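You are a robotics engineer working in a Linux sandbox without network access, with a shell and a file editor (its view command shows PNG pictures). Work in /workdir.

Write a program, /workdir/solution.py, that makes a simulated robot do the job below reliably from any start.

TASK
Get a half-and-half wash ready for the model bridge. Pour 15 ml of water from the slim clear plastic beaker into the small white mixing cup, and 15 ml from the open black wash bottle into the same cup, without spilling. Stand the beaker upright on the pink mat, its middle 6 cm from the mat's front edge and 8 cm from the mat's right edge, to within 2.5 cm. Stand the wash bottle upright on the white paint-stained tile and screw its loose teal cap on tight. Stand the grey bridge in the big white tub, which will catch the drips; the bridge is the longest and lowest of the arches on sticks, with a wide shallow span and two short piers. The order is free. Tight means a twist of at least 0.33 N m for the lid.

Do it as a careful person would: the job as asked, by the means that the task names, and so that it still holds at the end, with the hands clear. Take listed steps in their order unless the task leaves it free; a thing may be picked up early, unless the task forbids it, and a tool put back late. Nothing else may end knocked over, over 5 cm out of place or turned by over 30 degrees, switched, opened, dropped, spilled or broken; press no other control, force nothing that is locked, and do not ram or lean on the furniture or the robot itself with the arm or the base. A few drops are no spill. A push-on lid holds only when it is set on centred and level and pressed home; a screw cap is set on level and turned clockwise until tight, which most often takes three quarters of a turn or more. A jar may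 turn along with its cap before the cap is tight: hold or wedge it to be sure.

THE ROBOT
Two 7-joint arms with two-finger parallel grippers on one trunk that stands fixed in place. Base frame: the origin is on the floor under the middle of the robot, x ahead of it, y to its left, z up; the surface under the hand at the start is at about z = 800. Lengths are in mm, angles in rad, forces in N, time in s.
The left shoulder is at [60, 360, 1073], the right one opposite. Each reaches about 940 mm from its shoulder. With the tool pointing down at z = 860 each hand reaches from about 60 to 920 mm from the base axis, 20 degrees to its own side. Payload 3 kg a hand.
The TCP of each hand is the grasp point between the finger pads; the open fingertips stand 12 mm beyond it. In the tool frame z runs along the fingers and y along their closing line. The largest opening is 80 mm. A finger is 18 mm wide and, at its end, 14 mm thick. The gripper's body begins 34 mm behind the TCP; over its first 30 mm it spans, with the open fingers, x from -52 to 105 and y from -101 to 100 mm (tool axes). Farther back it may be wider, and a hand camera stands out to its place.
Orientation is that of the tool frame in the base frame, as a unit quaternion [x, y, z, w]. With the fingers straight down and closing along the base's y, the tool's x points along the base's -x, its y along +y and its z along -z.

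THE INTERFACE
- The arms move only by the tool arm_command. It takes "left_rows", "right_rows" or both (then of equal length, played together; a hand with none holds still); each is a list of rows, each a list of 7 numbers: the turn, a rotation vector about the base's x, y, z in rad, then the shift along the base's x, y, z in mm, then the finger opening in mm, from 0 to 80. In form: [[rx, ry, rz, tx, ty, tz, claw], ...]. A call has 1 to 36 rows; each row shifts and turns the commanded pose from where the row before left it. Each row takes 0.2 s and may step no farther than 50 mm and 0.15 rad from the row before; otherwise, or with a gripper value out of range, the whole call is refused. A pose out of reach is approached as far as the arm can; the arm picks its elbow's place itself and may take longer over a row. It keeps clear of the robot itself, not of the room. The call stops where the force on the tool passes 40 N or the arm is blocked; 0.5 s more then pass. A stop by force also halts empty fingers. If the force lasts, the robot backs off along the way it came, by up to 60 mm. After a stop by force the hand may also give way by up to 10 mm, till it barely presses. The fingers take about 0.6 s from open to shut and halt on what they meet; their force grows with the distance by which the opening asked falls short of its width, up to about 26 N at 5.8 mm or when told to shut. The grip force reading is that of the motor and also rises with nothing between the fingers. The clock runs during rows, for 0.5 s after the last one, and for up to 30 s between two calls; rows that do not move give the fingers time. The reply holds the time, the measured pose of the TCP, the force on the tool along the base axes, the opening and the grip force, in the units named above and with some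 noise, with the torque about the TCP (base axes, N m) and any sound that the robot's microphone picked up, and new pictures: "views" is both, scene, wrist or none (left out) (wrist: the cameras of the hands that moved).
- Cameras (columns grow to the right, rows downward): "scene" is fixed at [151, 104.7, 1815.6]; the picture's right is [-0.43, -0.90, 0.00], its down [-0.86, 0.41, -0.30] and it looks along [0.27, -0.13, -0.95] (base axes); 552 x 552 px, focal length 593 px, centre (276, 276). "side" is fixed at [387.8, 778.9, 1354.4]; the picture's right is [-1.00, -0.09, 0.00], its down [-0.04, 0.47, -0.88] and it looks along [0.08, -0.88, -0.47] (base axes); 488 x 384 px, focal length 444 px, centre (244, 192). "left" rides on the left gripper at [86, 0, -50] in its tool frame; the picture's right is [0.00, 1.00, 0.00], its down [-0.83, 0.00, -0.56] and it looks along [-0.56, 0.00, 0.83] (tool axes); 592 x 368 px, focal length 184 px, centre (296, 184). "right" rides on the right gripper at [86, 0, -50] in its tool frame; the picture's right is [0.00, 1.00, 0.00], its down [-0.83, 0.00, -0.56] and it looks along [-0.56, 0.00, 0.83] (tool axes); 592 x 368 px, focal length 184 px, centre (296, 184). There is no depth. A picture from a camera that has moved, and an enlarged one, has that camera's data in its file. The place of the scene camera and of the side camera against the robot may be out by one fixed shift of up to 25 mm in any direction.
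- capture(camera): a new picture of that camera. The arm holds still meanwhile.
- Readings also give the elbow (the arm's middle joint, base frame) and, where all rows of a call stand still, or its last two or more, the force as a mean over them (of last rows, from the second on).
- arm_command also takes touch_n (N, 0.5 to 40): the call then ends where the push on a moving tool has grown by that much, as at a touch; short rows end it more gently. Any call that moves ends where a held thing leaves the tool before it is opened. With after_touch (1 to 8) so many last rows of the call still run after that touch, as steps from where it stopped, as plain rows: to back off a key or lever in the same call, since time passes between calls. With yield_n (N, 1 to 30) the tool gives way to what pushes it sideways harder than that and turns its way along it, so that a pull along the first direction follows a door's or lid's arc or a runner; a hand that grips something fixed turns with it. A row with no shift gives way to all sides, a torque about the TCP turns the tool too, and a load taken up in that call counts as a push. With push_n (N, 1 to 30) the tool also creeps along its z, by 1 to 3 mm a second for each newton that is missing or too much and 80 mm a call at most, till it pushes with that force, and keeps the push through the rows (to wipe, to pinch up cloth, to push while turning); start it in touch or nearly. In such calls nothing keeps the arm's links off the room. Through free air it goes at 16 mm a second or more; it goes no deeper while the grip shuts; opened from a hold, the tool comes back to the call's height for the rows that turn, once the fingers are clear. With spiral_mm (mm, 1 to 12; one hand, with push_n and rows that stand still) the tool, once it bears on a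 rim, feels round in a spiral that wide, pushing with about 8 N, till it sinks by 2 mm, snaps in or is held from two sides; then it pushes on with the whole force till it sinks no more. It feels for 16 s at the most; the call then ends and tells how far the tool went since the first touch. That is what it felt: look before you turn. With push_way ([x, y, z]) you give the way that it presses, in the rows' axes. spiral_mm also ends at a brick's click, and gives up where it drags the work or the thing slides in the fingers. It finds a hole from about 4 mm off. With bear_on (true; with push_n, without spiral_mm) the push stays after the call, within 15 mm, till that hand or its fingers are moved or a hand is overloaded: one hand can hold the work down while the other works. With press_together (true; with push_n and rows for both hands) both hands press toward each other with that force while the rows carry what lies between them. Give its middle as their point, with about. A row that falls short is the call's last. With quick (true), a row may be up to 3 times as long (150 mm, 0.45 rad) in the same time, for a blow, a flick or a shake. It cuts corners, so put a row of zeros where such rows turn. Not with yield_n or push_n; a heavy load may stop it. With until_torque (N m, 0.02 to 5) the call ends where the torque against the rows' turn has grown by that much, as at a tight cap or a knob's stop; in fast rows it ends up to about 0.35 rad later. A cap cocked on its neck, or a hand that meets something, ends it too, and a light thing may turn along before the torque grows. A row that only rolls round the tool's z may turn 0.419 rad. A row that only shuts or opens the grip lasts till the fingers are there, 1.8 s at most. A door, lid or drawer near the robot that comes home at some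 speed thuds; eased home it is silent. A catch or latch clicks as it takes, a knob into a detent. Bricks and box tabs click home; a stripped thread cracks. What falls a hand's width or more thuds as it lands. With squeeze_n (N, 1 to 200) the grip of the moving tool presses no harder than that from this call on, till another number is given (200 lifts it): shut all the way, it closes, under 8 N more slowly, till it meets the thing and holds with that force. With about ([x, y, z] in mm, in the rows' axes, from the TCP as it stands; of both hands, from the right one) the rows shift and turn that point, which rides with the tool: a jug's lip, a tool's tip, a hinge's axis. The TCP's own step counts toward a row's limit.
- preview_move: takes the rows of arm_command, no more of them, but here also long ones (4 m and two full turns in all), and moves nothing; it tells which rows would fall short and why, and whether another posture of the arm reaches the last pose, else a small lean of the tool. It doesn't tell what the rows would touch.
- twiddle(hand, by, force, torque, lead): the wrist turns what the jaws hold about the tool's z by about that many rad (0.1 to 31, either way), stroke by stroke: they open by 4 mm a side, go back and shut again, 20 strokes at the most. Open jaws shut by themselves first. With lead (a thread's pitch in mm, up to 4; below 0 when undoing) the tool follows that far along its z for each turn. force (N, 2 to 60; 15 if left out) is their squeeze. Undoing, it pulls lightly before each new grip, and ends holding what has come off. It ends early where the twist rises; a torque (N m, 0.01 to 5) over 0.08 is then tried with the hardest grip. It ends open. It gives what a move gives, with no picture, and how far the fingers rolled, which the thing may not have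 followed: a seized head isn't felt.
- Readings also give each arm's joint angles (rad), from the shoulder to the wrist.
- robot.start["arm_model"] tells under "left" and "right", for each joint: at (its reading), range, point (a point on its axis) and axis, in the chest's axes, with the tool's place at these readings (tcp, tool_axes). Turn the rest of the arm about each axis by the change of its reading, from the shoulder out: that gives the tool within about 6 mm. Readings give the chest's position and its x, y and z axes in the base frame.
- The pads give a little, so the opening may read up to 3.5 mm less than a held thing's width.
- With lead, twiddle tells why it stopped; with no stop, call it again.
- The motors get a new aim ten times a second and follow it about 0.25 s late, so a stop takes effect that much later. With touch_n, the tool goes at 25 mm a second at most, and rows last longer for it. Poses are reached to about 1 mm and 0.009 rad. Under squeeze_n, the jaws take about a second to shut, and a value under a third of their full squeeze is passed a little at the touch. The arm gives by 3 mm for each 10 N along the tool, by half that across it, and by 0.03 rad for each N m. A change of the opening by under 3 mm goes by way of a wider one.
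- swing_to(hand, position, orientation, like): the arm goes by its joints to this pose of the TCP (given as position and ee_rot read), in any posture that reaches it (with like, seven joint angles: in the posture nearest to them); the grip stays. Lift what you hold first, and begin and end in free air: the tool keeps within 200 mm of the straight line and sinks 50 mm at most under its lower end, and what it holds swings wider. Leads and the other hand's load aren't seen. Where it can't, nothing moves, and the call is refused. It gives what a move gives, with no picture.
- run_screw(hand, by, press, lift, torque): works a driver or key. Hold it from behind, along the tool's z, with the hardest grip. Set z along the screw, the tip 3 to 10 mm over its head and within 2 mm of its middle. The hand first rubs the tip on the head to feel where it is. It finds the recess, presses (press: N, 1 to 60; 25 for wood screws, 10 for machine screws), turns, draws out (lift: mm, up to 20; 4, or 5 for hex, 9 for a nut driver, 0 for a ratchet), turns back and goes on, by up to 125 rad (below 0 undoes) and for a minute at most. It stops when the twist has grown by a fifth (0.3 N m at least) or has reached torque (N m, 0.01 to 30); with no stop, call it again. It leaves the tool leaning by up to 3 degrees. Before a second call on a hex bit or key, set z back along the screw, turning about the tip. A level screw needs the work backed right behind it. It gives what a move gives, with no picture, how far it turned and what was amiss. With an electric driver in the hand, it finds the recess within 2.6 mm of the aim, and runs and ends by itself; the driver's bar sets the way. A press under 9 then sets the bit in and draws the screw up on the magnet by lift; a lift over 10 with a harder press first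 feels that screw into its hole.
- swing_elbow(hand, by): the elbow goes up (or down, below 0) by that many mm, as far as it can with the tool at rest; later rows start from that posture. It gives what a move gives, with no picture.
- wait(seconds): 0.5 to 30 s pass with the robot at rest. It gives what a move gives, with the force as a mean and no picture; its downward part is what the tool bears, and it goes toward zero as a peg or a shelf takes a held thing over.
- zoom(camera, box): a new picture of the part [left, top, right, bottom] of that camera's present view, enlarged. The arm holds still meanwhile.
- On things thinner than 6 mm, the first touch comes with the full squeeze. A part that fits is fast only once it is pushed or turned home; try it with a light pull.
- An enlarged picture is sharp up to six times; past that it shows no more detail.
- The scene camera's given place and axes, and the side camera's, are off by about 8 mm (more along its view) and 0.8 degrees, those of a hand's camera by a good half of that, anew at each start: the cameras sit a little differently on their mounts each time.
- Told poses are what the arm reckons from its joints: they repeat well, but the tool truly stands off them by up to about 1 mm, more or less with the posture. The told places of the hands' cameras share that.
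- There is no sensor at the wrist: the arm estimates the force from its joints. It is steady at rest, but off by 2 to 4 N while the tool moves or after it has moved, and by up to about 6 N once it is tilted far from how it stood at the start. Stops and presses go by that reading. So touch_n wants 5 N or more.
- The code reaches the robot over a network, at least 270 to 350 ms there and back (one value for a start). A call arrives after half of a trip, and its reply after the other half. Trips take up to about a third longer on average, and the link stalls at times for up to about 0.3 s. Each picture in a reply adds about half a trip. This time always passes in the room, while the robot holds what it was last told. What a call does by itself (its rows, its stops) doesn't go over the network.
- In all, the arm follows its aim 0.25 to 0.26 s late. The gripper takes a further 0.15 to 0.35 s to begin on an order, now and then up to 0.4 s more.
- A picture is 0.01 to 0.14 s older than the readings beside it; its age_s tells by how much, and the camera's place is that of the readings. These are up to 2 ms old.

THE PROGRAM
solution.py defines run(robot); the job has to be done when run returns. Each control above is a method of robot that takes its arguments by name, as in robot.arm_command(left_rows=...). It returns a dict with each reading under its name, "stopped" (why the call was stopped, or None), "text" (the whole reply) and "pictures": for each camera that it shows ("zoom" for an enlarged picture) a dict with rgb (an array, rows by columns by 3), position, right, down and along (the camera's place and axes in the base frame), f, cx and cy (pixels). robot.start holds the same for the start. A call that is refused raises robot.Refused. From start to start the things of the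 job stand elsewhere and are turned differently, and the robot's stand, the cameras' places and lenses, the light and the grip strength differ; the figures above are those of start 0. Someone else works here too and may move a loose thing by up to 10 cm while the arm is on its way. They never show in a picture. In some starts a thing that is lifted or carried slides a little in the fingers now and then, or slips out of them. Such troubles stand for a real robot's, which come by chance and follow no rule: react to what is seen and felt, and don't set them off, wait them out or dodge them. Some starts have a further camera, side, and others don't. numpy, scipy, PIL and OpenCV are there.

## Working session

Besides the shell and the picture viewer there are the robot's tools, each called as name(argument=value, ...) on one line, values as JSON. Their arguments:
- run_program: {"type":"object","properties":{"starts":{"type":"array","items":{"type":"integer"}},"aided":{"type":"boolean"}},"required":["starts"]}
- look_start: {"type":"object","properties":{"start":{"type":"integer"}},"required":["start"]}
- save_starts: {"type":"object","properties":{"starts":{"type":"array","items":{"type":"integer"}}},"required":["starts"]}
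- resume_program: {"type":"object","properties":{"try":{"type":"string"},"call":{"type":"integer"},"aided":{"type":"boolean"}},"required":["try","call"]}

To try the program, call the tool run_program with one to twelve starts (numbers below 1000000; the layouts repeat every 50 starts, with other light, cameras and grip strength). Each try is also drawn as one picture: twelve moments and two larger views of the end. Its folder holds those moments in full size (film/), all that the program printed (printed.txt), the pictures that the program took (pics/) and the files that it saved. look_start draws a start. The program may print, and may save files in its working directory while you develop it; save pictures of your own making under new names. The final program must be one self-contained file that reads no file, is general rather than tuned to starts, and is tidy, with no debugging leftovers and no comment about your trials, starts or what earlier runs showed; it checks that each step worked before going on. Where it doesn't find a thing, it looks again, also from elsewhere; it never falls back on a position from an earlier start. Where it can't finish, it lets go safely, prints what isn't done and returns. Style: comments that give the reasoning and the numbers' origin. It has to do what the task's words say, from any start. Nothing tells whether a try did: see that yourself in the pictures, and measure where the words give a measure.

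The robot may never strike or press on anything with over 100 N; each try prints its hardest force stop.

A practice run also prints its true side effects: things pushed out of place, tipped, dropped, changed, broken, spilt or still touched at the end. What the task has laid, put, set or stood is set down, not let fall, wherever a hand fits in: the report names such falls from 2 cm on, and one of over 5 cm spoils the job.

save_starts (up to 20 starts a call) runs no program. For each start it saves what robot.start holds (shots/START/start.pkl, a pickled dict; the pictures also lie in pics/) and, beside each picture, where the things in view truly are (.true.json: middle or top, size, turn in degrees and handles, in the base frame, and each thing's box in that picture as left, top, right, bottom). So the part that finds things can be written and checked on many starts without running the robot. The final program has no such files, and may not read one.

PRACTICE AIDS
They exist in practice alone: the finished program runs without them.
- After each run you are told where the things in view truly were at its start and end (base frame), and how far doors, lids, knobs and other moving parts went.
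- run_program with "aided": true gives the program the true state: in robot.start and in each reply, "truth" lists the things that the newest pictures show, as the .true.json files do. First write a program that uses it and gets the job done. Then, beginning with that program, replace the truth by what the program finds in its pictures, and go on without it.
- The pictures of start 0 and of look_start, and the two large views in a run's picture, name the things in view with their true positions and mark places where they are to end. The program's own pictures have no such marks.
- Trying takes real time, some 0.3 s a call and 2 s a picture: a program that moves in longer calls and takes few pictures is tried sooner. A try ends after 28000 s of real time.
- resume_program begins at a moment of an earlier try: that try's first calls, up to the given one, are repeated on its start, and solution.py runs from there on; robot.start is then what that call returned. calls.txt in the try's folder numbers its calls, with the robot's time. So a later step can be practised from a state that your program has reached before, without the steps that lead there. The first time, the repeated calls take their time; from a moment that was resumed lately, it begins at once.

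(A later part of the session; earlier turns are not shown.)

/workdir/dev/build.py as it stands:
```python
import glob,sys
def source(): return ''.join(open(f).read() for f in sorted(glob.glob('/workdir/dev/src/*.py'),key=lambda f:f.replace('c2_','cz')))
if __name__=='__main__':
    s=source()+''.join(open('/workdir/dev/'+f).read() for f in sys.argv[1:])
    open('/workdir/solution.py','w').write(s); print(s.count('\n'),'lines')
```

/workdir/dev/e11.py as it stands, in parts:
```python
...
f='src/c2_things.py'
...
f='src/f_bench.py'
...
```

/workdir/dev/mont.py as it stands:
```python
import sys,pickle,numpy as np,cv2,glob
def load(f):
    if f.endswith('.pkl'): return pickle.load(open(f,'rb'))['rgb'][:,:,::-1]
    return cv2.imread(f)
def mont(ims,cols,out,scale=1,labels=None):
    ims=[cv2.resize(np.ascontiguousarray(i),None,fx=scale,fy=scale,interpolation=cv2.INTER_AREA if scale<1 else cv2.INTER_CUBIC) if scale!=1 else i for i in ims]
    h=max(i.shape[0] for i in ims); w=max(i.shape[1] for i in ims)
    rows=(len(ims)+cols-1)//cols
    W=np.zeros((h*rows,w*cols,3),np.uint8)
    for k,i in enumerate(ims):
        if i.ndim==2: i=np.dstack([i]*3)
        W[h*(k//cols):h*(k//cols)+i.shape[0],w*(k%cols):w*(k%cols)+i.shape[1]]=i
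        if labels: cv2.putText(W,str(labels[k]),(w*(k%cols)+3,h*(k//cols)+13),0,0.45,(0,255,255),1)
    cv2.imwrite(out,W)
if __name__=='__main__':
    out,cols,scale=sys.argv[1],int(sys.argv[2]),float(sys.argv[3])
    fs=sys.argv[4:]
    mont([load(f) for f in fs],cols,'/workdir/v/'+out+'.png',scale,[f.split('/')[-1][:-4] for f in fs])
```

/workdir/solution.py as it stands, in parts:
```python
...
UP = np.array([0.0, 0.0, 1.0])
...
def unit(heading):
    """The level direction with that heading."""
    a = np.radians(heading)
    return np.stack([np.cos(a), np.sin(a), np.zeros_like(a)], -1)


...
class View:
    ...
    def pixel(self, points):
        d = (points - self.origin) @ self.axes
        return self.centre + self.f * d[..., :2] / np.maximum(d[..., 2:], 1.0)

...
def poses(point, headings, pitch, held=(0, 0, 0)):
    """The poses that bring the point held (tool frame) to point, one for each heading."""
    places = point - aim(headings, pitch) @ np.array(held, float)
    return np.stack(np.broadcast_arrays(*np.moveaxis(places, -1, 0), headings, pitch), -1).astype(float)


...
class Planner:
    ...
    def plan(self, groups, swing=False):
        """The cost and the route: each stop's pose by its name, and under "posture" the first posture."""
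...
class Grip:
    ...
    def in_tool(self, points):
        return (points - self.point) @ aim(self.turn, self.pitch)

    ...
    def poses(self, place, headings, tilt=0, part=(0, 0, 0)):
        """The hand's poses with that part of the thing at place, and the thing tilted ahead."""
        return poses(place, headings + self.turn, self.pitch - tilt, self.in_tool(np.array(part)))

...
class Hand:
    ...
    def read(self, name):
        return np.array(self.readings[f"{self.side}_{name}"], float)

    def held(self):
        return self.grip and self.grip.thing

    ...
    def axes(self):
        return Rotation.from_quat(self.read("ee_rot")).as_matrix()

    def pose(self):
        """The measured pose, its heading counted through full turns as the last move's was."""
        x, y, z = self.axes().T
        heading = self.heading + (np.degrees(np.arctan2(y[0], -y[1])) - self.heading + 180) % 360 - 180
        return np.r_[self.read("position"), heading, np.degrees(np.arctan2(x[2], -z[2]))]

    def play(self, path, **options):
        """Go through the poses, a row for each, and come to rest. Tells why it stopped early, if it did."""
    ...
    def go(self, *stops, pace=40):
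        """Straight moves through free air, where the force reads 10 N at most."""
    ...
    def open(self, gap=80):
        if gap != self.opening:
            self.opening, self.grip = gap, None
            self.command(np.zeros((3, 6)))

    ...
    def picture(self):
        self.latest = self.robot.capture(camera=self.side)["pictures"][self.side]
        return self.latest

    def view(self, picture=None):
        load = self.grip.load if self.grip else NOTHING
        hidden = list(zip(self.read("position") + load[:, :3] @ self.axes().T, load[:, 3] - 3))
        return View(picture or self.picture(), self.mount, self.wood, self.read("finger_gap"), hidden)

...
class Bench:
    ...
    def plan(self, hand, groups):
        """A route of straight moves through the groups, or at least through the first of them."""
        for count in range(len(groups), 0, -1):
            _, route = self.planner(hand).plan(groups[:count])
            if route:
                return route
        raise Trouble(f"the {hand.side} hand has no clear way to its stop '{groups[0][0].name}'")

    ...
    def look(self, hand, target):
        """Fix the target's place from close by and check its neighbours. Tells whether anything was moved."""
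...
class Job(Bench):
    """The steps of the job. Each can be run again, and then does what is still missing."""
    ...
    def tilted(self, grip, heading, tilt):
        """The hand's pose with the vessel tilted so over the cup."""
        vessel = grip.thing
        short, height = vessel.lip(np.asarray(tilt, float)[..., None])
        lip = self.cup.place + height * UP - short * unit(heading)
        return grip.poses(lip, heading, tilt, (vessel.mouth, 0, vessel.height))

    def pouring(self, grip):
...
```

View /workdir/v/p.png

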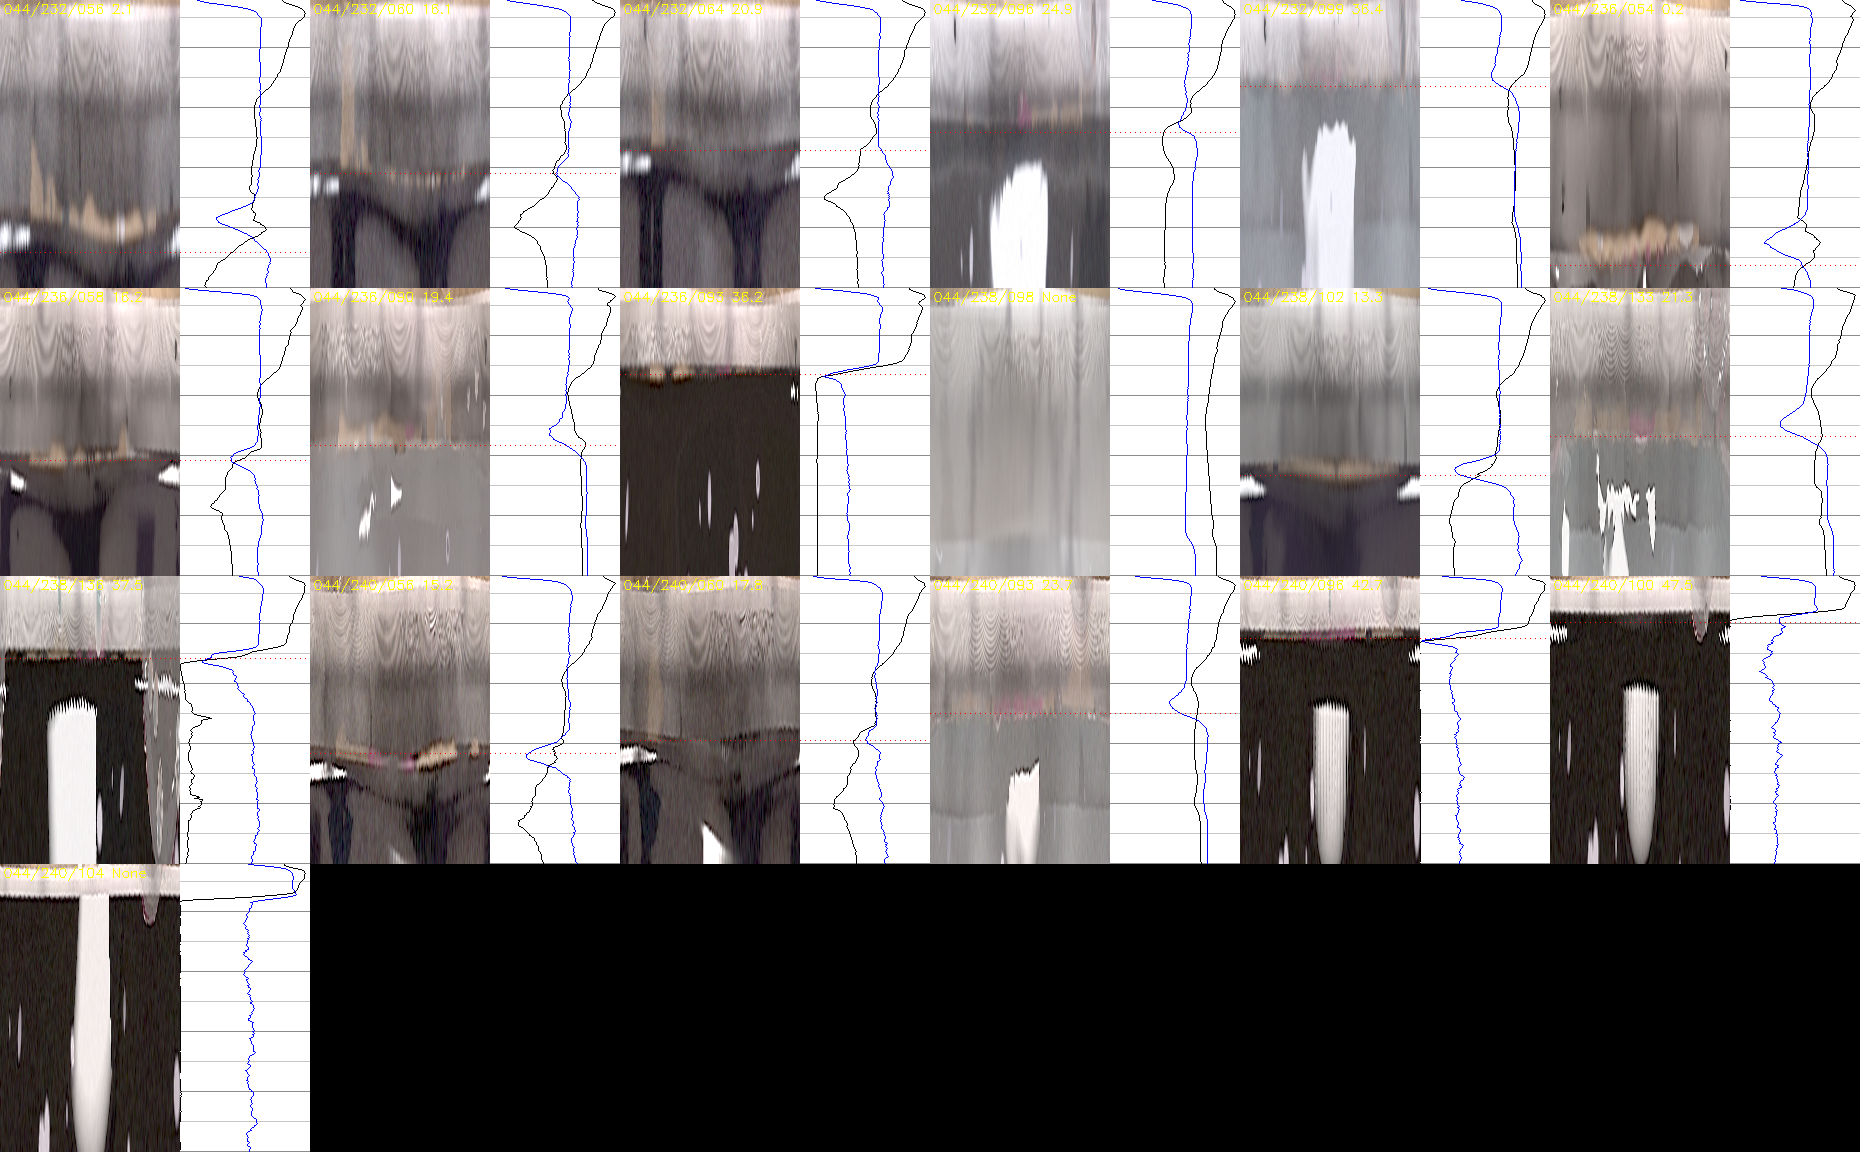

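```bash
cd /workdir/dev; cat slides.py; python3 slides.py 2>&1 | tail -40 | cut -c1-200; cat t_skip.py; ls ../runs/044_start238/pics | grep png | tr '\n' ' '; ls ../runs/044_start236/pics | grep png | tr '\n' ' '
```

```text
import glob,re,numpy as np
for d in sorted(glob.glob('../runs/0[12-9][0-9]_*')):
    try: L=open(d+'/log.txt').readlines()
    except OSError: continue
    step=0; last=0; out=[]; names=['wash','water','beaker','close','bridge']; cur='wash'
    for l in L:
        if l.startswith('--'):
            cur={'pour_wash':'water','pour_water':'beaker','stand_beaker':'close','close_bottle':'bridge','stand_bridge':'x'}[l.split()[1]]
        if '/shut ' in l: last=0
        m=re.search(r'HELD \[([^]]*)\]',l)
        if m:
            v=np.array(m[1].split(),float)
            if abs(v[2]-last)>2.0: out.append('%s@%s:%.0f'%(cur,l.split()[0],v[2]-last))
            last=v[2]
        if 'left the tool' in l: out.append('%s@%s:OUT(%s)'%(cur,l.split()[0],l.split()[1].split('/')[-2]))
    if out: print(d[8:],' '.join(out))
015_start111 bridge@273:-4
015_start122 bridge@193:4
015_start135 bridge@203:4
016_start152 close@117:OUT(tighten) bridge@204:-4 bridge@206:-5
016_start156 bridge@161:-3
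021_start169 close@108:2
021_start173 close@112:2
021_start175 close@126:OUT(recover)
021_start177 close@121:-2 bridge@174:OUT(take) bridge@216:-4
021_start178 close@120:OUT(tighten)
021_start179 bridge@157:-3
024_start181 water@65:-25 water@68:5
024_start184 bridge@170:-4
024_start188 water@67:3 close@134:-3
024_start192 close@89:-6
025_start177 wash@34:OUT(take) close@127:-2
025_start181 bridge@183:-3
025_start192 bridge@173:-2
025_start194 close@141:-7
025_start195 water@75:2 close@95:-4 close@103:-22 bridge@195:-3
025_start198 close@108:-5 close@116:-22 bridge@208:OUT(set_down)
034_start198 water@69:2 close@122:-106
035_start209 water@62:OUT(pour)
035_start211 close@134:-4 bridge@247:OUT(take)
035_start213 bridge@173:-3 bridge@175:-5
035_start215 close@93:-5
037_start209 wash@53:-27 wash@54:OUT(_run)
038_start209 wash@53:-114
039_start209 wash@53:OUT(lift_off)
043_start229 close@136:4
SKIP=('close_bottle','stand_bridge')
000_left.png 000_right.png 000_scene.png 000_side.png 002_left.png 005_right.png 008_left.png 011_left.png 014_left.png 016_left.png 021_right.png 024_right.png 027_right.png 029_right.png 036_left.png 039_left.png 054_left.png 056_left.png 059_left.png 061_left.png 066_right.png 069_right.png 071_right.png 074_right.png 080_left.png 082_left.png 087_left.png 092_left.png 094_left.png 097_left.png 098_zoom.png 099_left.png 101_left.png 102_zoom.png 116_right.png 118_right.png 122_right.png 127_right.png 129_right.png 132_right.png 133_zoom.png 135_right.png 136_zoom.png 145_right.png 152_left.png 154_left.png 160_left.png 171_left.png 186_left.png 188_left.png 194_left.png 196_left.png 204_left.png 210_left.png 216_left.png 222_left.png 224_left.png 233_left.png 239_left.png 241_left.png 247_left.png 249_left.png 254_left.png 000_left.png 000_right.png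 000_scene.png 000_side.png 002_left.png 004_right.png 008_left.png 011_left.png 014_left.png 016_left.png 021_right.png 024_right.png 027_right.png 029_right.png 035_right.png 037_right.png 042_right.png 048_right.png 050_right.png 053_right.png 054_zoom.png 057_right.png 058_zoom.png 072_right.png 074_right.png 079_right.png 084_right.png 086_right.png 089_right.png 090_zoom.png 092_right.png 093_zoom.png 104_right.png 111_left.png 113_left.png 126_left.png 129_left.png 134_left.png 146_left.png 161_left.png 163_left.png 169_left.png 172_left.png 179_left.png 185_left.png 191_left.png 196_left.png 198_left.png 207_left.png 212_left.png 214_left.png 220_left.png 222_left.png 228_left.png 
```

```bash
cd /workdir/dev; python3 - <<'E'
import cv2
from mont import mont
fs=[(238,n,'right') for n in (122,127,129,132,135)]+[(236,n,'right') for n in (79,84,86,89,92)]+[(240,n,'right') for n in (44,49,52,55,59)]+[(236,n,'right') for n in (42,48,50,53,57)]
mont([cv2.imread('../runs/044_start%d/pics/%03d_%s.png'%f)[90:290,186:406] for f in fs],5,'../v/p.png',1.5,[str(f[:2]) for f in fs])
E
```

```text
(no output)
```

View /workdir/v/p.png

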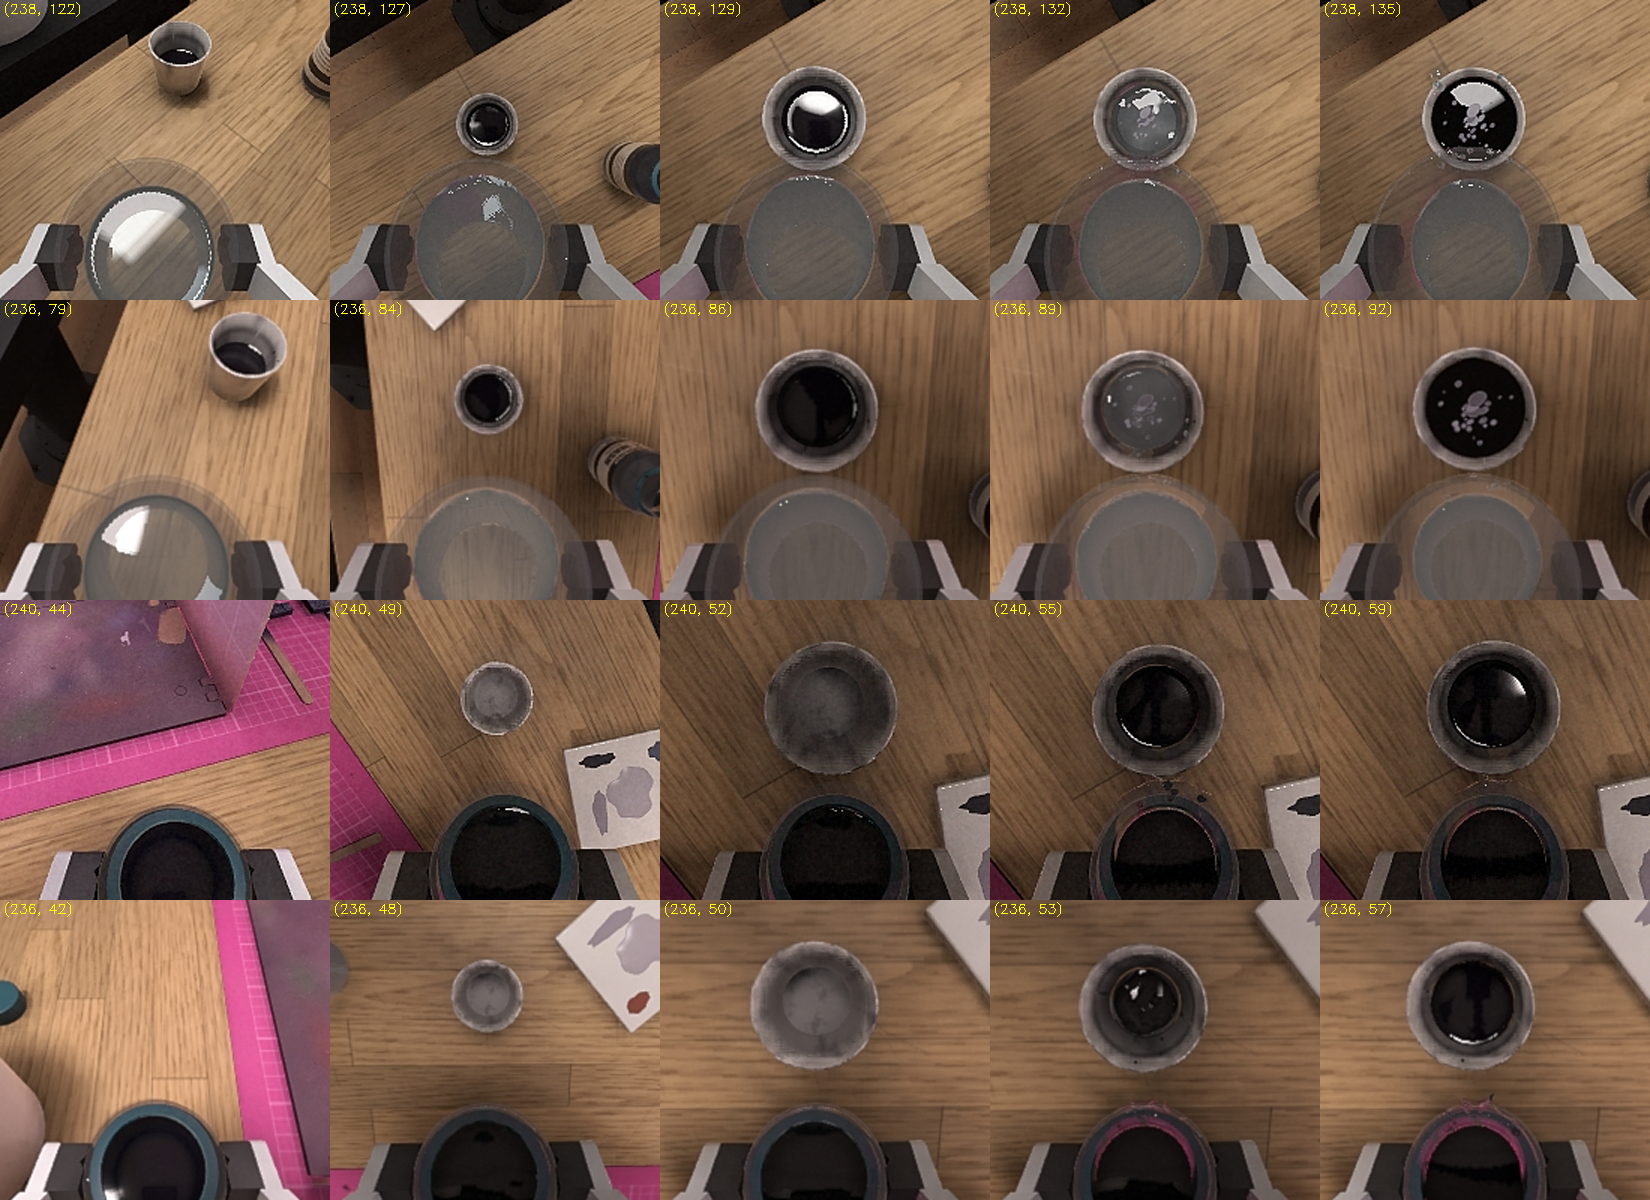

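```bash
cd /workdir/dev; cat src/e_hand.py
```

```text
# ---------------------------------------------------------------------------------- a hand

def fingertip_drop(pitch):
    """How far below the TCP the fingertips reach: they stand 12 mm beyond it and are 18 wide."""
    return 12 * np.cos(np.radians(pitch)) + 9 * np.sin(np.radians(pitch))


class Grip:
    """A way of holding a thing: the TCP at a point of it (ahead, left, up from its place) and pitched so.

    turn is the hand's heading against the thing's own. hover and near (up, back) are where it looks from.
    """

    def __init__(self, thing, point, pitch, width, turn=0, hover=None, near=None):
        self.hover, self.near, self.opening = hover, near, min(1.9 * width, 80)
        self.thing, self.point, self.pitch, self.width, self.turn = thing, np.array(point, float), pitch, width, turn
        self.load = np.c_[self.in_tool(thing.spheres[:, :3]), thing.spheres[:, 3]]

    def in_tool(self, points):
        return (points - self.point) @ aim(self.turn, self.pitch)

    def place(self, pose):
        """The thing's place when the hand is at that pose."""
        return pose[:3] + aim(*pose[3:]) @ self.in_tool(np.zeros(3))

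    def poses(self, place, headings, tilt=0, part=(0, 0, 0)):
        """The hand's poses with that part of the thing at place, and the thing tilted ahead."""
        return poses(place, headings + self.turn, self.pitch - tilt, self.in_tool(np.array(part)))

    def stop(self, name, place, headings, tilt=0, part=(0, 0, 0), near=()):
        return Stop(name, self.poses(place, headings, tilt, part), self.width, self.load, (self.thing, *near))


class Hand:
    def __init__(self, robot, side, readings):
        self.robot, self.side, self.readings = robot, side, readings
        self.sign = 1 if side == "left" else -1
        self.chain = Chain(robot.start["arm_model"][side], np.array(robot.start["chest position"]), self.sign)
        self.heading, self.opening, self.grip, self.width = 180.0, 80.0, None, 0.0
        self.mount, self.wood, self.latest = np.zeros(6), None, None
        self.refused = []                   # postures that the robot found no swing to

    def read(self, name):
        return np.array(self.readings[f"{self.side}_{name}"], float)

    def held(self):
        return self.grip and self.grip.thing

    def joints(self):
        return self.read("joint angles")

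    def axes(self):
        return Rotation.from_quat(self.read("ee_rot")).as_matrix()

    def pose(self):
        """The measured pose, its heading counted through full turns as the last move's was."""
        x, y, z = self.axes().T
        heading = self.heading + (np.degrees(np.arctan2(y[0], -y[1])) - self.heading + 180) % 360 - 180
        return np.r_[self.read("position"), heading, np.degrees(np.arctan2(x[2], -z[2]))]

    def play(self, path, **options):
        """Go through the poses, a row for each, and come to rest. Tells why it stopped early, if it did."""
        path = np.vstack([path, path[-1]])
        for part in np.array_split(path, -(-len(path) // 36)):
            axes = np.vstack([self.axes()[None], aim(part[:, 3], part[:, 4])])
            turns = Rotation.from_matrix(axes[1:] @ axes[:-1].transpose(0, 2, 1)).as_rotvec()
            shifts = np.diff(np.vstack([self.read("position"), part[:, :3]]), axis=0)
            stopped = self.command(np.c_[turns, shifts], **options)
            self.heading = part[-1, 3]
            if stopped:
                return stopped
        return None

    def command(self, moves, **options):
        rows = np.c_[moves, np.full(len(moves), self.opening)].tolist()
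        reply = self.robot.arm_command(**{f"{self.side}_rows": rows}, **options)
        self.readings.update(reply)
        self.check_grip()
        return reply["stopped"]

    def check_grip(self):
        """The fingers' gap tells if the load has slipped out, or has slid to where it is thinner."""
        gap = self.read("finger_gap")
        if self.grip and abs(gap - self.width) > 5:
            thing, self.width = self.held(), gap
            if gap < 5:
                self.grip = None
                # Anywhere but over its own place, an open vessel has fallen from the carrying height.
                thing.spilt = isinstance(thing, Vessel) and norm((self.read("position") - thing.place)[:2]) > 20
            raise Trouble(f"the {thing.name} has slipped {'in' if self.grip else 'out of'} the fingers")

    def line(self, pose, pace):
        """A straight path at pace mm, or a fifth as many degrees, a row, with half steps at its ends."""
        start = self.pose()
        way = pose - start
        rows = int(np.ceil(max(norm(way[:3]) / pace, norm(way[3:]) / min(pace / 5, 8), 1)))
        return start + np.outer(np.r_[np.arange(0.5, rows) / rows, 1], way)

    def go(self, *stops, pace=40):
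        """Straight moves through free air, where the force reads 10 N at most."""
        for pose in stops:
            start = self.pose()
            # Rows count from the arm's aim, which a touch or a push leaves off the measured pose.
            for allowed in (2.5, 6):
                if self.play(self.line(pose, pace)) or norm(self.read("force")) > 16:
                    raise Trouble(f"the {self.side} hand met something on its way")
                if norm(self.read("position") - pose[:3]) < allowed:
                    break
            else:
                self.play(self.line(start, pace))           # back to where the arm could move freely
                raise Trouble(f"the {self.side} hand did not get where it was sent")

    def swing(self, pose, posture):
        """Go by the joints, in legs that neither stray nor sink far. Tells whether the robot agreed to all."""
        joints = np.linspace(self.joints(), posture, 25)
        places, axes, _, _ = self.chain.forward(joints)
        places[-1], axes[-1], self.heading = pose[:3], aim(*pose[3:]), pose[3]
        for leg in (24, 12, 8, 6):
            chords = np.column_stack([np.interp(range(25), range(0, 25, leg), c[::leg]) for c in places.T])
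            if norm(places - chords).max() < 160 and (chords - places)[:, 2].max() < 35:
                break
        for k in range(leg, 25, leg):
            try:
                reply = self.robot.swing_to(hand=self.side, position=places[k].tolist(), like=joints[k].tolist(),
                                            orientation=Rotation.from_matrix(axes[k]).as_quat().tolist())
            except self.robot.Refused:
                self.refused.append(posture)
                return False
            self.readings.update(reply)
            if reply["stopped"]:
                raise Trouble(f"the {self.side} arm's swing was stopped ({reply['stopped']})")
        return True

    def lower(self, pose, beyond=12):
        """Feel down to a little beyond the pose. Tells how far above it something was touched."""
        if not self.play(self.line(raised(pose, -beyond), 4), touch_n=6):
            raise Trouble(f"the {self.side} hand found nothing to set its load on")
        return self.read("position")[2] - pose[2]

    def open(self, gap=80):
        if gap != self.opening:
            self.opening, self.grip = gap, None
            self.command(np.zeros((3, 6)))

    def shut(self, grip):
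        self.opening = 0
        self.command(np.zeros((4, 6)))
        if abs(self.read("finger_gap") - grip.width) > 5:
            raise Trouble(f"the {grip.thing.name} is not between the fingers")
        self.grip, self.width = grip, grip.width

    def turn(self, degrees, pace, **options):
        """Roll the upright hand clockwise, pace degrees a row."""
        rows = int(np.ceil(abs(degrees) / pace)) + 1
        return self.play(self.pose() - np.outer(np.linspace(0, degrees, rows), [0, 0, 0, 1, 0]), **options)

    def picture(self):
        self.latest = self.robot.capture(camera=self.side)["pictures"][self.side]
        return self.latest

    def view(self, picture=None):
        load = self.grip.load if self.grip else NOTHING
        hidden = list(zip(self.read("position") + load[:, :3] @ self.axes().T, load[:, 3] - 3))
        return View(picture or self.picture(), self.mount, self.wood, self.read("finger_gap"), hidden)

    def sample_load(self, points):
        """What the latest picture shows at these points of the held thing, if that still sits as it was gripped."""
        view = View(self.latest, self.mount, self.wood, self.width)
        return view.sample(self.read("position") + self.grip.in_tool(points) @ self.axes().T)

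    def close_up(self, point, reach):
        """An enlarged view of what lies within reach of the point, from the pose of the latest picture."""
        wide = self.view(self.latest)
        corners = wide.pixel(point + reach * unit(np.arange(0, 360, 30)))
        box = np.clip([corners.min(0), corners.max(0)], 0, wide.rgb.shape[1::-1]).round().astype(int)
        return self.view(self.robot.zoom(camera=self.side, box=box.ravel().tolist())["pictures"]["zoom"])
```

```bash
cd /workdir/dev; grep -n "^class Grip" -A75 src/d_plan.py; grep -n "    def look" -A32 src/f_bench.py; nproc
```

```text
177:    def look(self, hand, target):
178-        """Fix the target's place from close by and check its neighbours. Tells whether anything was moved."""
179-        view, moved = hand.view(), False
180-        others = [thing for thing in self.loose if thing.seen and thing is not target and thing is not hand.held()]
181-        for thing in [target] + others:
182-            if thing is not target and not view.shows(thing.place + thing.height * UP, thing.radius):
183-                continue
184-            place, yaw, match = self.find(thing, [view], 8)
185-            there = match > BARE
186-            if there and thing is not target:
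187-                continue
188-            if match < SURE:
189-                place, yaw, match = self.find(thing, [view], 124)
190-            shifted = place is None or norm(place - thing.place) > 12
191-            if match > (FOUND if thing is target and not there else SURE):
192-                moved |= shifted
193-                thing.place, thing.yaw = place, yaw
194-            # Glare may leave a faint match, which does if nothing else around matches better.
195-            elif thing is target and not there and (shifted or match < 0.1):
196-                raise Trouble(f"the {thing.name} is not where it was")
197-        return moved
198-
199-    # ------------------------------------------------------------------ taking and setting down
200-
201-    def taking(self, grip, up=CARRY, place=None, headings=AROUND):
202-        """Two stops to look from, the grip and the lift."""
203-        place = grip.thing.place if place is None else place
204-        at, near = grip.poses(place, headings), (grip.thing,)
205-        return [Stop("hover", raised(at, *grip.hover), grip.opening),
206-                Stop("near", raised(at, *grip.near), grip.opening, near=near),
207-                Stop("grip", at, grip.opening, near=near),
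208-                grip.stop("lift", place + up * UP, headings)]
209-
2
```

```bash
cd /workdir/dev; cat > t_gauge.py <<'E'
SKIP=('close_bottle','stand_bridge','stand_beaker')
def _shot(job,hand,name,point,reach):
    wide=hand.view(hand.latest); corners=wide.pixel(point+reach*unit(np.arange(0,360,30)))
    box=np.clip([corners.min(0),corners.max(0)],0,wide.rgb.shape[1::-1]).round().astype(int)
    Z=_R._r.zoom(camera=hand.side,box=box.ravel().tolist())['pictures']['zoom']; g=hand.grip
    _pk.dump(dict(zoom=Z,wide=hand.latest,mount=hand.mount,wood=hand.wood,cup=job.cup.place,tcp=hand.read('position'),axes=hand.axes(),pose=hand.pose(),grip=(g.point,g.pitch),truth=dict(_R.truth),new=list(_R.new),shut=hand.shut_pose),open('g_%s.pkl'%name,'wb'))
_shut=Hand.shut
def _sh(self,grip): _shut(self,grip); self.shut_pose=self.pose()
Hand.shut=_sh
def _pour(self,hand,afterward):
    grip,vessel=hand.grip,hand.held()
    for _ in range(4):
        route=self.plan(hand,[self.pouring(grip),afterward]); heading=route['ready'][3]
        hand.go(route['upright'],route['over'],pace=30)
        if not self.look(hand,self.cup):
            hand.go(self.tilted(grip,heading,vessel.ready),pace=20)
            if not self.look(hand,self.cup): break
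        hand.go(route['over'],route['upright'],pace=30)
    n=vessel.name[:2]; mouth=lambda: hand.read('position')+grip.in_tool(np.array([0,0,72.]))@hand.axes().T
    _shot(self,hand,n+'0v',mouth(),vessel.radius+5)
    for k,tilt in enumerate((71.2,75.4) if n=='bo' else (50.9,55.1)):
        rise=np.linspace(vessel.ready,tilt,8)
        path=self.tilted(grip,heading,np.r_[rise,np.full(10,tilt),rise[-2::-1],np.full(5,vessel.ready)])
        hand.play(path); hand.picture()
        _shot(self,hand,n+'%dt'%(k+1),self.cup.place+42*UP,32)
        _shot(self,hand,n+'%dv'%(k+1),mouth(),vessel.radius+5)
        side=grip.poses(self.cup.place+100*UP-150*unit(heading),heading,10)
        try:
            hand.go(route['over'],side,pace=30); hand.picture()
            _shot(self,hand,n+'%ds'%(k+1),self.cup.place+42*UP,36)
        except Trouble as t: print('side',t)
        hand.go(route['over'],pace=30)
        if k==0: hand.go(path[0],pace=20)
    vessel.poured=15; self.cup.blue,self.cup.dark=(0.2,2),(-0.5,5)
    hand.go(route['upright'],pace=30)
Job.pour=_pour
E
cp -r src src_bak26; python3 build.py; cp ../solution.py final_v2.py; python3 build.py wrap.py t_gauge.py
```

```text
1666 lines
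1801 lines
```

run_program(starts=[232,234,236,237,238,240,241,233], aided=true)

```text
start 232: the program ran to its end; ended at 225 s after 110 calls; force stops 0; side effects: none; picture: runs/045_start232/film.png
truly, at the start (base frame, mm): water beaker middle [404.0, -160.0, 836.0], turned 178.0 degrees; mixing cup middle [480.0, -190.0, 821.0], turned 118.0 degrees; craft mat middle [850.0, 20.0, 792.0], turned -90.0 degrees; wash bottle middle [483.0, -88.0, 845.0], turned 118.0 degrees; palette tile middle [430.0, 67.0, 803.0], turned -60.0 degrees; low model bridge arch middle [821.0, 159.0, 810.0], turned -104.0 degrees; slop tub middle [368.0, 266.0, 840.0], turned 102.0 degrees; booth fan switch middle [756.0, 142.0, 1181.0], turned to -24.0 degrees (shut -24.0, open 24.0); booth light switch middle [770.0, 88.0, 1181.0], turned to 24.0 degrees (shut -24.0, open 24.0); left-hand brick wing wall middle [782.0, 324.0, 811.0], turned -121.0 degrees; left-hand stone wing wall middle [737.0, 385.0, 811.0], turned -85.0 degrees; right-hand stone wing wall middle [645.0, -32.0, 806.0], turned -88.0 degrees; lid middle [370.0, 170.0, 808.0], turned -90.0 degrees; stone tunnel portal middle [928.0, 255.0, 833.0], turned -92.0 degrees; brick tunnel portal middle [866.0, 362.0, 817.0], turned -63.0 degrees; left-hand stone wing wall middle [789.0, -27.0, 806.0], turned -94.0 degrees
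truly, at the end (base frame, mm): water beaker middle [612.0, -372.0, 838.0], turned -47.0 degrees; mixing cup middle [480.0, -190.0, 821.0], turned 118.0 degrees; craft mat middle [850.0, 20.0, 792.0], turned -90.0 degrees; wash bottle middle [495.0, -76.0, 845.0], turned 133.0 degrees; palette tile middle [430.0, 67.0, 803.0], turned -60.0 degrees; low model bridge arch middle [821.0, 159.0, 810.0], turned -104.0 degrees; slop tub middle [368.0, 266.0, 840.0], turned 102.0 degrees; sponge middle [595.0, 650.0, 816.0]
truly, parts that move: booth fan switch turns from -24 (shut) to 24 (open) degrees: -24 at the start, -24 to -24 on the way, -24 at the end; booth light switch turns from -24 (shut) to 24 (open) degrees: 24 at the start, 24 to 24 on the way, 24 at the end

start 234: the program ran to its end; ended at 222 s after 110 calls; force stops 0; side effects: none; picture: runs/045_start234/film.png
truly, at the start (base frame, mm): water beaker middle [454.0, -269.0, 836.0], turned 18.0 degrees; mixing cup middle [373.0, -317.0, 821.0], turned -66.0 degrees; craft mat middle [850.0, 70.0, 792.0], turned -90.0 degrees; wash bottle middle [338.0, -169.0, 845.0], turned -30.0 degrees; palette tile middle [393.0, -12.0, 803.0], turned 38.0 degrees; low model bridge arch middle [821.0, 209.0, 810.0], turned -104.0 degrees; slop tub middle [372.0, 459.0, 840.0], turned 112.0 degrees; booth fan switch middle [756.0, 192.0, 1181.0], turned to -24.0 degrees (shut -24.0, open 24.0); booth light switch middle [770.0, 138.0, 1181.0], turned to 24.0 degrees (shut -24.0, open 24.0); flat paintbrush middle [705.0, -290.0, 806.0], turned 86.0 degrees; mixing cup middle [760.0, -340.0, 823.0], turned -70.0 degrees; left-hand brick wing wall middle [645.0, -124.0, 806.0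], turned -87.0 degrees; lid middle [370.0, 220.0, 808.0], turned -90.0 degrees; right-hand stone wing wall middle [645.0, 18.0, 806.0], turned -88.0 degrees; rinse jar middle [810.0, -470.0, 842.0], turned -90.0 degrees; left-hand brick wing wall middle [782.0, 374.0, 811.0], turned -121.0 degrees
truly, at the end (base frame, mm): water beaker middle [609.0, -319.0, 838.0], turned 93.0 degrees; mixing cup middle [373.0, -317.0, 821.0], turned -66.0 degrees; craft mat middle [850.0, 70.0, 792.0], turned -90.0 degrees; wash bottle middle [358.0, -166.0, 845.0], turned -60.0 degrees; palette tile middle [393.0, -12.0, 803.0], turned 38.0 degrees; low model bridge arch middle [821.0, 209.0, 810.0], turned -104.0 degrees; slop tub middle [372.0, 459.0, 840.0], turned 112.0 degrees; sponge middle [595.0, 700.0, 816.0]
truly, parts that move: booth fan switch turns from -24 (shut) to 24 (open) degrees: -24 at the start, -24 to -24 on the way, -24 at the end; booth light switch turns from -24 (shut) to 24 (open) degrees: 24 at the start, 24 to 24 on the way, 24 at the end; airbrush trigger slides from 0 (shut) to 4 (open) mm: -0 at the start, -0 to -0 on the way, -0 at the end

start 236: the program ran to its end; ended at 229 s after 112 calls; force stops 0; side effects: none; picture: runs/045_start236/film.png
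truly, at the start (base frame, mm): water beaker middle [368.0, -279.0, 836.0], turned 80.0 degrees; mixing cup middle [390.0, -145.0, 821.0], turned -150.0 degrees; craft mat middle [850.0, 70.0, 792.0], turned -90.0 degrees; wash bottle middle [495.0, 95.0, 845.0], turned 132.0 degrees; palette tile middle [352.0, -23.0, 803.0], turned -49.0 degrees; low model bridge arch middle [822.0, 209.0, 810.0], turned -104.0 degrees; slop tub middle [376.0, 117.0, 840.0], turned 4.0 degrees; booth fan switch middle [756.0, 192.0, 1181.0], turned to -24.0 degrees (shut -24.0, open 24.0); booth light switch middle [770.0, 138.0, 1181.0], turned to 24.0 degrees (shut -24.0, open 24.0); left-hand brick wing wall middle [645.0, -124.0, 806.0], turned -87.0 degrees; lid middle [370.0, 220.0, 808.0], turned -90.0 degrees; flat paintbrush middle [705.0, -290.0, 806.0], turned 86.0 degrees; right-hand brick wing wall middle [640.0, -55.0, 806.0], turned -93.0 degrees; mixing cup middle [760.0, -340.0, 823.0], turned -70.0 degrees; left-hand brick wing wall middle [792.0, -138.0, 806.0], turned -92.0 degrees; right-hand stone wing wall middle [645.0, 18.0, 806.0], turned -88.0 degrees
truly, at the end (base frame, mm): water beaker middle [612.0, -320.0, 838.0], turned -56.0 degrees; mixing cup middle [390.0, -145.0, 821.0], turned -150.0 degrees; craft mat middle [850.0, 70.0, 792.0], turned -90.0 degrees; wash bottle middle [489.0, -211.0, 845.0], turned -166.0 degrees; palette tile middle [352.0, -23.0, 803.0], turned -49.0 degrees; low model bridge arch middle [822.0, 209.0, 810.0], turned -104.0 degrees; slop tub middle [376.0, 117.0, 840.0], turned 4.0 degrees; sponge middle [595.0, 700.0, 816.0]
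truly, parts that move: booth fan switch turns from -24 (shut) to 24 (open) degrees: -24 at the start, -24 to -24 on the way, -24 at the end; booth light switch turns from -24 (shut) to 24 (open) degrees: 24 at the start, 24 to 24 on the way, 24 at the end; airbrush trigger slides from 0 (shut) to 4 (open) mm: -0 at the start, -0 to -0 on the way, -0 at the end; shaker cup slides from 0 (shut) to 4 (open) mm: -0 at the start, -0 to -0 on the way, -0 at the end; second bench drawer unit drawer slides from 0 (shut) to 475 (open) mm: 0 at the start, 0 to 0 on the way, 0 at the end

start 237: the program ran to its end; ended at 232 s after 111 calls; force stops 0; side effects: none; picture: runs/045_start237/film.png
truly, at the start (base frame, mm): water beaker middle [303.0, -254.0, 836.0], turned -7.0 degrees; mixing cup middle [470.0, -350.0, 821.0], turned -115.0 degrees; craft mat middle [800.0, 20.0, 792.0], turned -90.0 degrees; wash bottle middle [464.0, 30.0, 845.0], turned 20.0 degrees; palette tile middle [428.0, -149.0, 803.0], turned 150.0 degrees; low model bridge arch middle [771.0, 159.0, 810.0], turned -104.0 degrees; slop tub middle [348.0, 303.0, 840.0], turned 68.0 degrees; booth fan switch middle [706.0, 142.0, 1181.0], turned to -24.0 degrees (shut -24.0, open 24.0); booth light switch middle [720.0, 88.0, 1181.0], turned to 24.0 degrees (shut -24.0, open 24.0); left-hand brick wing wall middle [595.0, -174.0, 806.0], turned -87.0 degrees; flat paintbrush middle [655.0, -340.0, 806.0], turned 86.0 degrees; lid middle [320.0, 170.0, 808.0], turned -90.0 degrees; right-hand brick wing wall middle [590.0, -105.0, 806.0], turned -93.0 degrees; mixing cup middle [710.0, -390.0, 823.0], turned -70.0 degrees
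truly, at the end (base frame, mm): water beaker middle [559.0, -371.0, 838.0], turned 69.0 degrees; mixing cup middle [470.0, -350.0, 821.0], turned -115.0 degrees; craft mat middle [800.0, 20.0, 792.0], turned -90.0 degrees; wash bottle middle [284.0, -74.0, 845.0], turned -25.0 degrees; palette tile middle [428.0, -149.0, 803.0], turned 150.0 degrees; low model bridge arch middle [771.0, 159.0, 810.0], turned -104.0 degrees; slop tub middle [348.0, 303.0, 840.0], turned 68.0 degrees; small spray bottle trigger middle [601.0, 850.0, 980.0], turned to -0.0 degrees (shut 0.0, open 20.0); sponge middle [545.0, 650.0, 816.0]; small spray bottle middle [570.0, 850.0, 912.0], turned 180.0 degrees
truly, parts that move: booth fan switch turns from -24 (shut) to 24 (open) degrees: -24 at the start, -24 to -24 on the way, -24 at the end; booth light switch turns from -24 (shut) to 24 (open) degrees: 24 at the start, 24 to 24 on the way, 24 at the end; airbrush trigger slides from 0 (shut) to 4 (open) mm: -0 at the start, -0 to -0 on the way, -0 at the end; small spray bottle trigger turns from 0 (shut) to 20 (open) degrees: -0 at the start, -0 to -0 on the way, -0 at the end

start 238: the program ran to its end; ended at 224 s after 112 calls; force stops 0; side effects: none; picture: runs/045_start238/film.png
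truly, at the start (base frame, mm): water beaker middle [448.0, -425.0, 836.0], turned -32.0 degrees; mixing cup middle [351.0, -305.0, 821.0], turned -73.0 degrees; craft mat middle [850.0, 20.0, 792.0], turned -90.0 degrees; wash bottle middle [365.0, -211.0, 845.0], turned 156.0 degrees; palette tile middle [401.0, -37.0, 803.0], turned 145.0 degrees; low model bridge arch middle [821.0, 159.0, 810.0], turned -104.0 degrees; slop tub middle [417.0, 413.0, 840.0], turned 122.0 degrees; lid middle [370.0, 170.0, 808.0], turned -90.0 degrees; flat paintbrush middle [705.0, -340.0, 806.0], turned 86.0 degrees; mixing cup middle [760.0, -390.0, 823.0], turned -70.0 degrees; left-hand brick wing wall middle [645.0, -174.0, 806.0], turned -87.0 degrees; rinse jar middle [810.0, -520.0, 842.0], turned -90.0 degrees; booth fan switch middle [756.0, 142.0, 1181.0], turned to -24.0 degrees (shut -24.0, open 24.0); booth light switch middle [770.0, 88.0, 1181.0], turned to 24.0 degrees (shut -24.0, open 24.0)
truly, at the end (base frame, mm): water beaker middle [609.0, -371.0, 838.0], turned -78.0 degrees; mixing cup middle [351.0, -305.0, 821.0], turned -73.0 degrees; craft mat middle [850.0, 20.0, 792.0], turned -90.0 degrees; wash bottle middle [462.0, -211.0, 845.0], turned 111.0 degrees; palette tile middle [401.0, -37.0, 803.0], turned 145.0 degrees; low model bridge arch middle [821.0, 159.0, 810.0], turned -104.0 degrees; slop tub middle [417.0, 413.0, 840.0], turned 122.0 degrees; sponge middle [595.0, 650.0, 816.0]
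truly, parts that move: booth fan switch turns from -24 (shut) to 24 (open) degrees: -24 at the start, -24 to -24 on the way, -24 at the end; booth light switch turns from -24 (shut) to 24 (open) degrees: 24 at the start, 24 to 24 on the way, 24 at the end; airbrush trigger slides from 0 (shut) to 4 (open) mm: -0 at the start, -0 to -0 on the way, -0 at the end

start 240: the program ran to its end; ended at 232 s after 111 calls; force stops 0; side effects: none; picture: runs/045_start240/film.png
truly, at the start (base frame, mm): water beaker middle [447.0, -523.0, 836.0], turned 92.0 degrees; mixing cup middle [474.0, -195.0, 821.0], turned 78.0 degrees; craft mat middle [900.0, -30.0, 792.0], turned -90.0 degrees; wash bottle middle [535.0, 70.0, 845.0], turned 137.0 degrees; palette tile middle [415.0, -67.0, 803.0], turned 73.0 degrees; low model bridge arch middle [871.0, 109.0, 810.0], turned -104.0 degrees; slop tub middle [424.0, 336.0, 840.0], turned -13.0 degrees; booth fan switch middle [806.0, 92.0, 1181.0], turned to -24.0 degrees (shut -24.0, open 24.0); booth light switch middle [820.0, 38.0, 1181.0], turned to 24.0 degrees (shut -24.0, open 24.0); lid middle [420.0, 120.0, 808.0], turned -90.0 degrees; right-hand stone wing wall middle [695.0, -82.0, 806.0], turned -88.0 degrees; right-hand brick wing wall middle [690.0, -155.0, 806.0], turned -93.0 degrees; left-hand brick wing wall middle [695.0, -224.0, 806.0], turned -87.0 degrees
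truly, at the end (base frame, mm): water beaker middle [661.0, -420.0, 838.0], turned -2.0 degrees; mixing cup middle [474.0, -195.0, 821.0], turned 78.0 degrees; craft mat middle [900.0, -30.0, 792.0], turned -90.0 degrees; wash bottle middle [500.0, 59.0, 845.0], turned 78.0 degrees; palette tile middle [415.0, -67.0, 803.0], turned 73.0 degrees; low model bridge arch middle [871.0, 109.0, 810.0], turned -104.0 degrees; slop tub middle [424.0, 336.0, 840.0], turned -13.0 degrees
truly, parts that move: booth fan switch turns from -24 (shut) to 24 (open) degrees: -24 at the start, -24 to -24 on the way, -24 at the end; booth light switch turns from -24 (shut) to 24 (open) degrees: 24 at the start, 24 to 24 on the way, 24 at the end; airbrush trigger slides from 0 (shut) to 4 (open) mm: -0 at the start, -0 to -0 on the way, -0 at the end

start 241: the program ran to its end; ended at 240 s after 113 calls; force stops 0; side effects: none; picture: runs/045_start241/film.png
truly, at the start (base frame, mm): water beaker middle [410.0, -152.0, 836.0], turned 168.0 degrees; mixing cup middle [408.0, -70.0, 821.0], turned -56.0 degrees; craft mat middle [900.0, 70.0, 792.0], turned -90.0 degrees; wash bottle middle [547.0, -192.0, 845.0], turned 51.0 degrees; palette tile middle [384.0, 127.0, 803.0], turned 76.0 degrees; low model bridge arch middle [872.0, 209.0, 810.0], turned -104.0 degrees; slop tub middle [544.0, 181.0, 840.0], turned 176.0 degrees; booth fan switch middle [806.0, 192.0, 1181.0], turned to -24.0 degrees (shut -24.0, open 24.0); booth light switch middle [820.0, 138.0, 1181.0], turned to 24.0 degrees (shut -24.0, open 24.0); flat paintbrush middle [755.0, -290.0, 806.0], turned 86.0 degrees; lid middle [420.0, 220.0, 808.0], turned -90.0 degrees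; right-hand stone wing wall middle [695.0, 18.0, 806.0], turned -88.0 degrees; left-hand brick wing wall middle [695.0, -124.0, 806.0], turned -87.0 degrees; mixing cup middle [810.0, -340.0, 823.0], turned -70.0 degrees; right-hand brick wing wall middle [690.0, -55.0, 806.0], turned -93.0 degrees
truly, at the end (base frame, mm): water beaker middle [660.0, -319.0, 838.0], turned 108.0 degrees; mixing cup middle [408.0, -70.0, 821.0], turned -56.0 degrees; craft mat middle [900.0, 70.0, 792.0], turned -90.0 degrees; wash bottle middle [531.0, -106.0, 845.0], turned 67.0 degrees; palette tile middle [384.0, 127.0, 803.0], turned 76.0 degrees; low model bridge arch middle [872.0, 209.0, 810.0], turned -104.0 degrees; slop tub middle [544.0, 181.0, 840.0], turned 176.0 degrees
truly, parts that move: booth fan switch turns from -24 (shut) to 24 (open) degrees: -24 at the start, -24 to -24 on the way, -24 at the end; booth light switch turns from -24 (shut) to 24 (open) degrees: 24 at the start, 24 to 24 on the way, 24 at the end

start 233: the program ran to its end; ended at 222 s after 111 calls; force stops 0; side effects: none; picture: runs/045_start233/film.png
truly, at the start (base frame, mm): water beaker middle [508.0, -208.0, 836.0], turned 151.0 degrees; mixing cup middle [325.0, -125.0, 821.0], turned 106.0 degrees; craft mat middle [850.0, 20.0, 792.0], turned -90.0 degrees; wash bottle middle [444.0, -56.0, 845.0], turned 37.0 degrees; palette tile middle [496.0, 91.0, 805.0], turned -29.0 degrees; low model bridge arch middle [821.0, 159.0, 810.0], turned -104.0 degrees; slop tub middle [454.0, 378.0, 840.0], turned 163.0 degrees; booth fan switch middle [756.0, 142.0, 1181.0], turned to -24.0 degrees (shut -24.0, open 24.0); booth light switch middle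 [770.0, 88.0, 1181.0], turned to 24.0 degrees (shut -24.0, open 24.0); flat paintbrush middle [705.0, -340.0, 806.0], turned 86.0 degrees; mixing cup middle [760.0, -390.0, 823.0], turned -70.0 degrees; left-hand brick wing wall middle [645.0, -174.0, 806.0], turned -87.0 degrees; left-hand brick wing wall middle [782.0, 323.0, 811.0], turned -121.0 degrees; left-hand stone wing wall middle [737.0, 385.0, 811.0], turned -85.0 degrees; right-hand brick wing wall middle [640.0, -105.0, 806.0], turned -93.0 degrees; stone tunnel portal middle [928.0, 255.0, 833.0], turned -92.0 degrees
truly, at the end (base frame, mm): water beaker middle [611.0, -369.0, 838.0], turned 46.0 degrees; mixing cup middle [325.0, -125.0, 821.0], turned 106.0 degrees; craft mat middle [850.0, 20.0, 792.0], turned -90.0 degrees; wash bottle middle [390.0, -31.0, 845.0], turned 1.0 degrees; palette tile middle [496.0, 91.0, 805.0], turned -29.0 degrees; low model bridge arch middle [821.0, 159.0, 810.0], turned -104.0 degrees; slop tub middle [454.0, 378.0, 840.0], turned 163.0 degrees; sponge middle [595.0, 650.0, 816.0]
truly, parts that move: booth fan switch turns from -24 (shut) to 24 (open) degrees: -24 at the start, -24 to -24 on the way, -24 at the end; booth light switch turns from -24 (shut) to 24 (open) degrees: 24 at the start, 24 to 24 on the way, 24 at the end; airbrush trigger slides from 0 (shut) to 4 (open) mm: -0 at the start, -0 to -0 on the way, -0 at the end
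```

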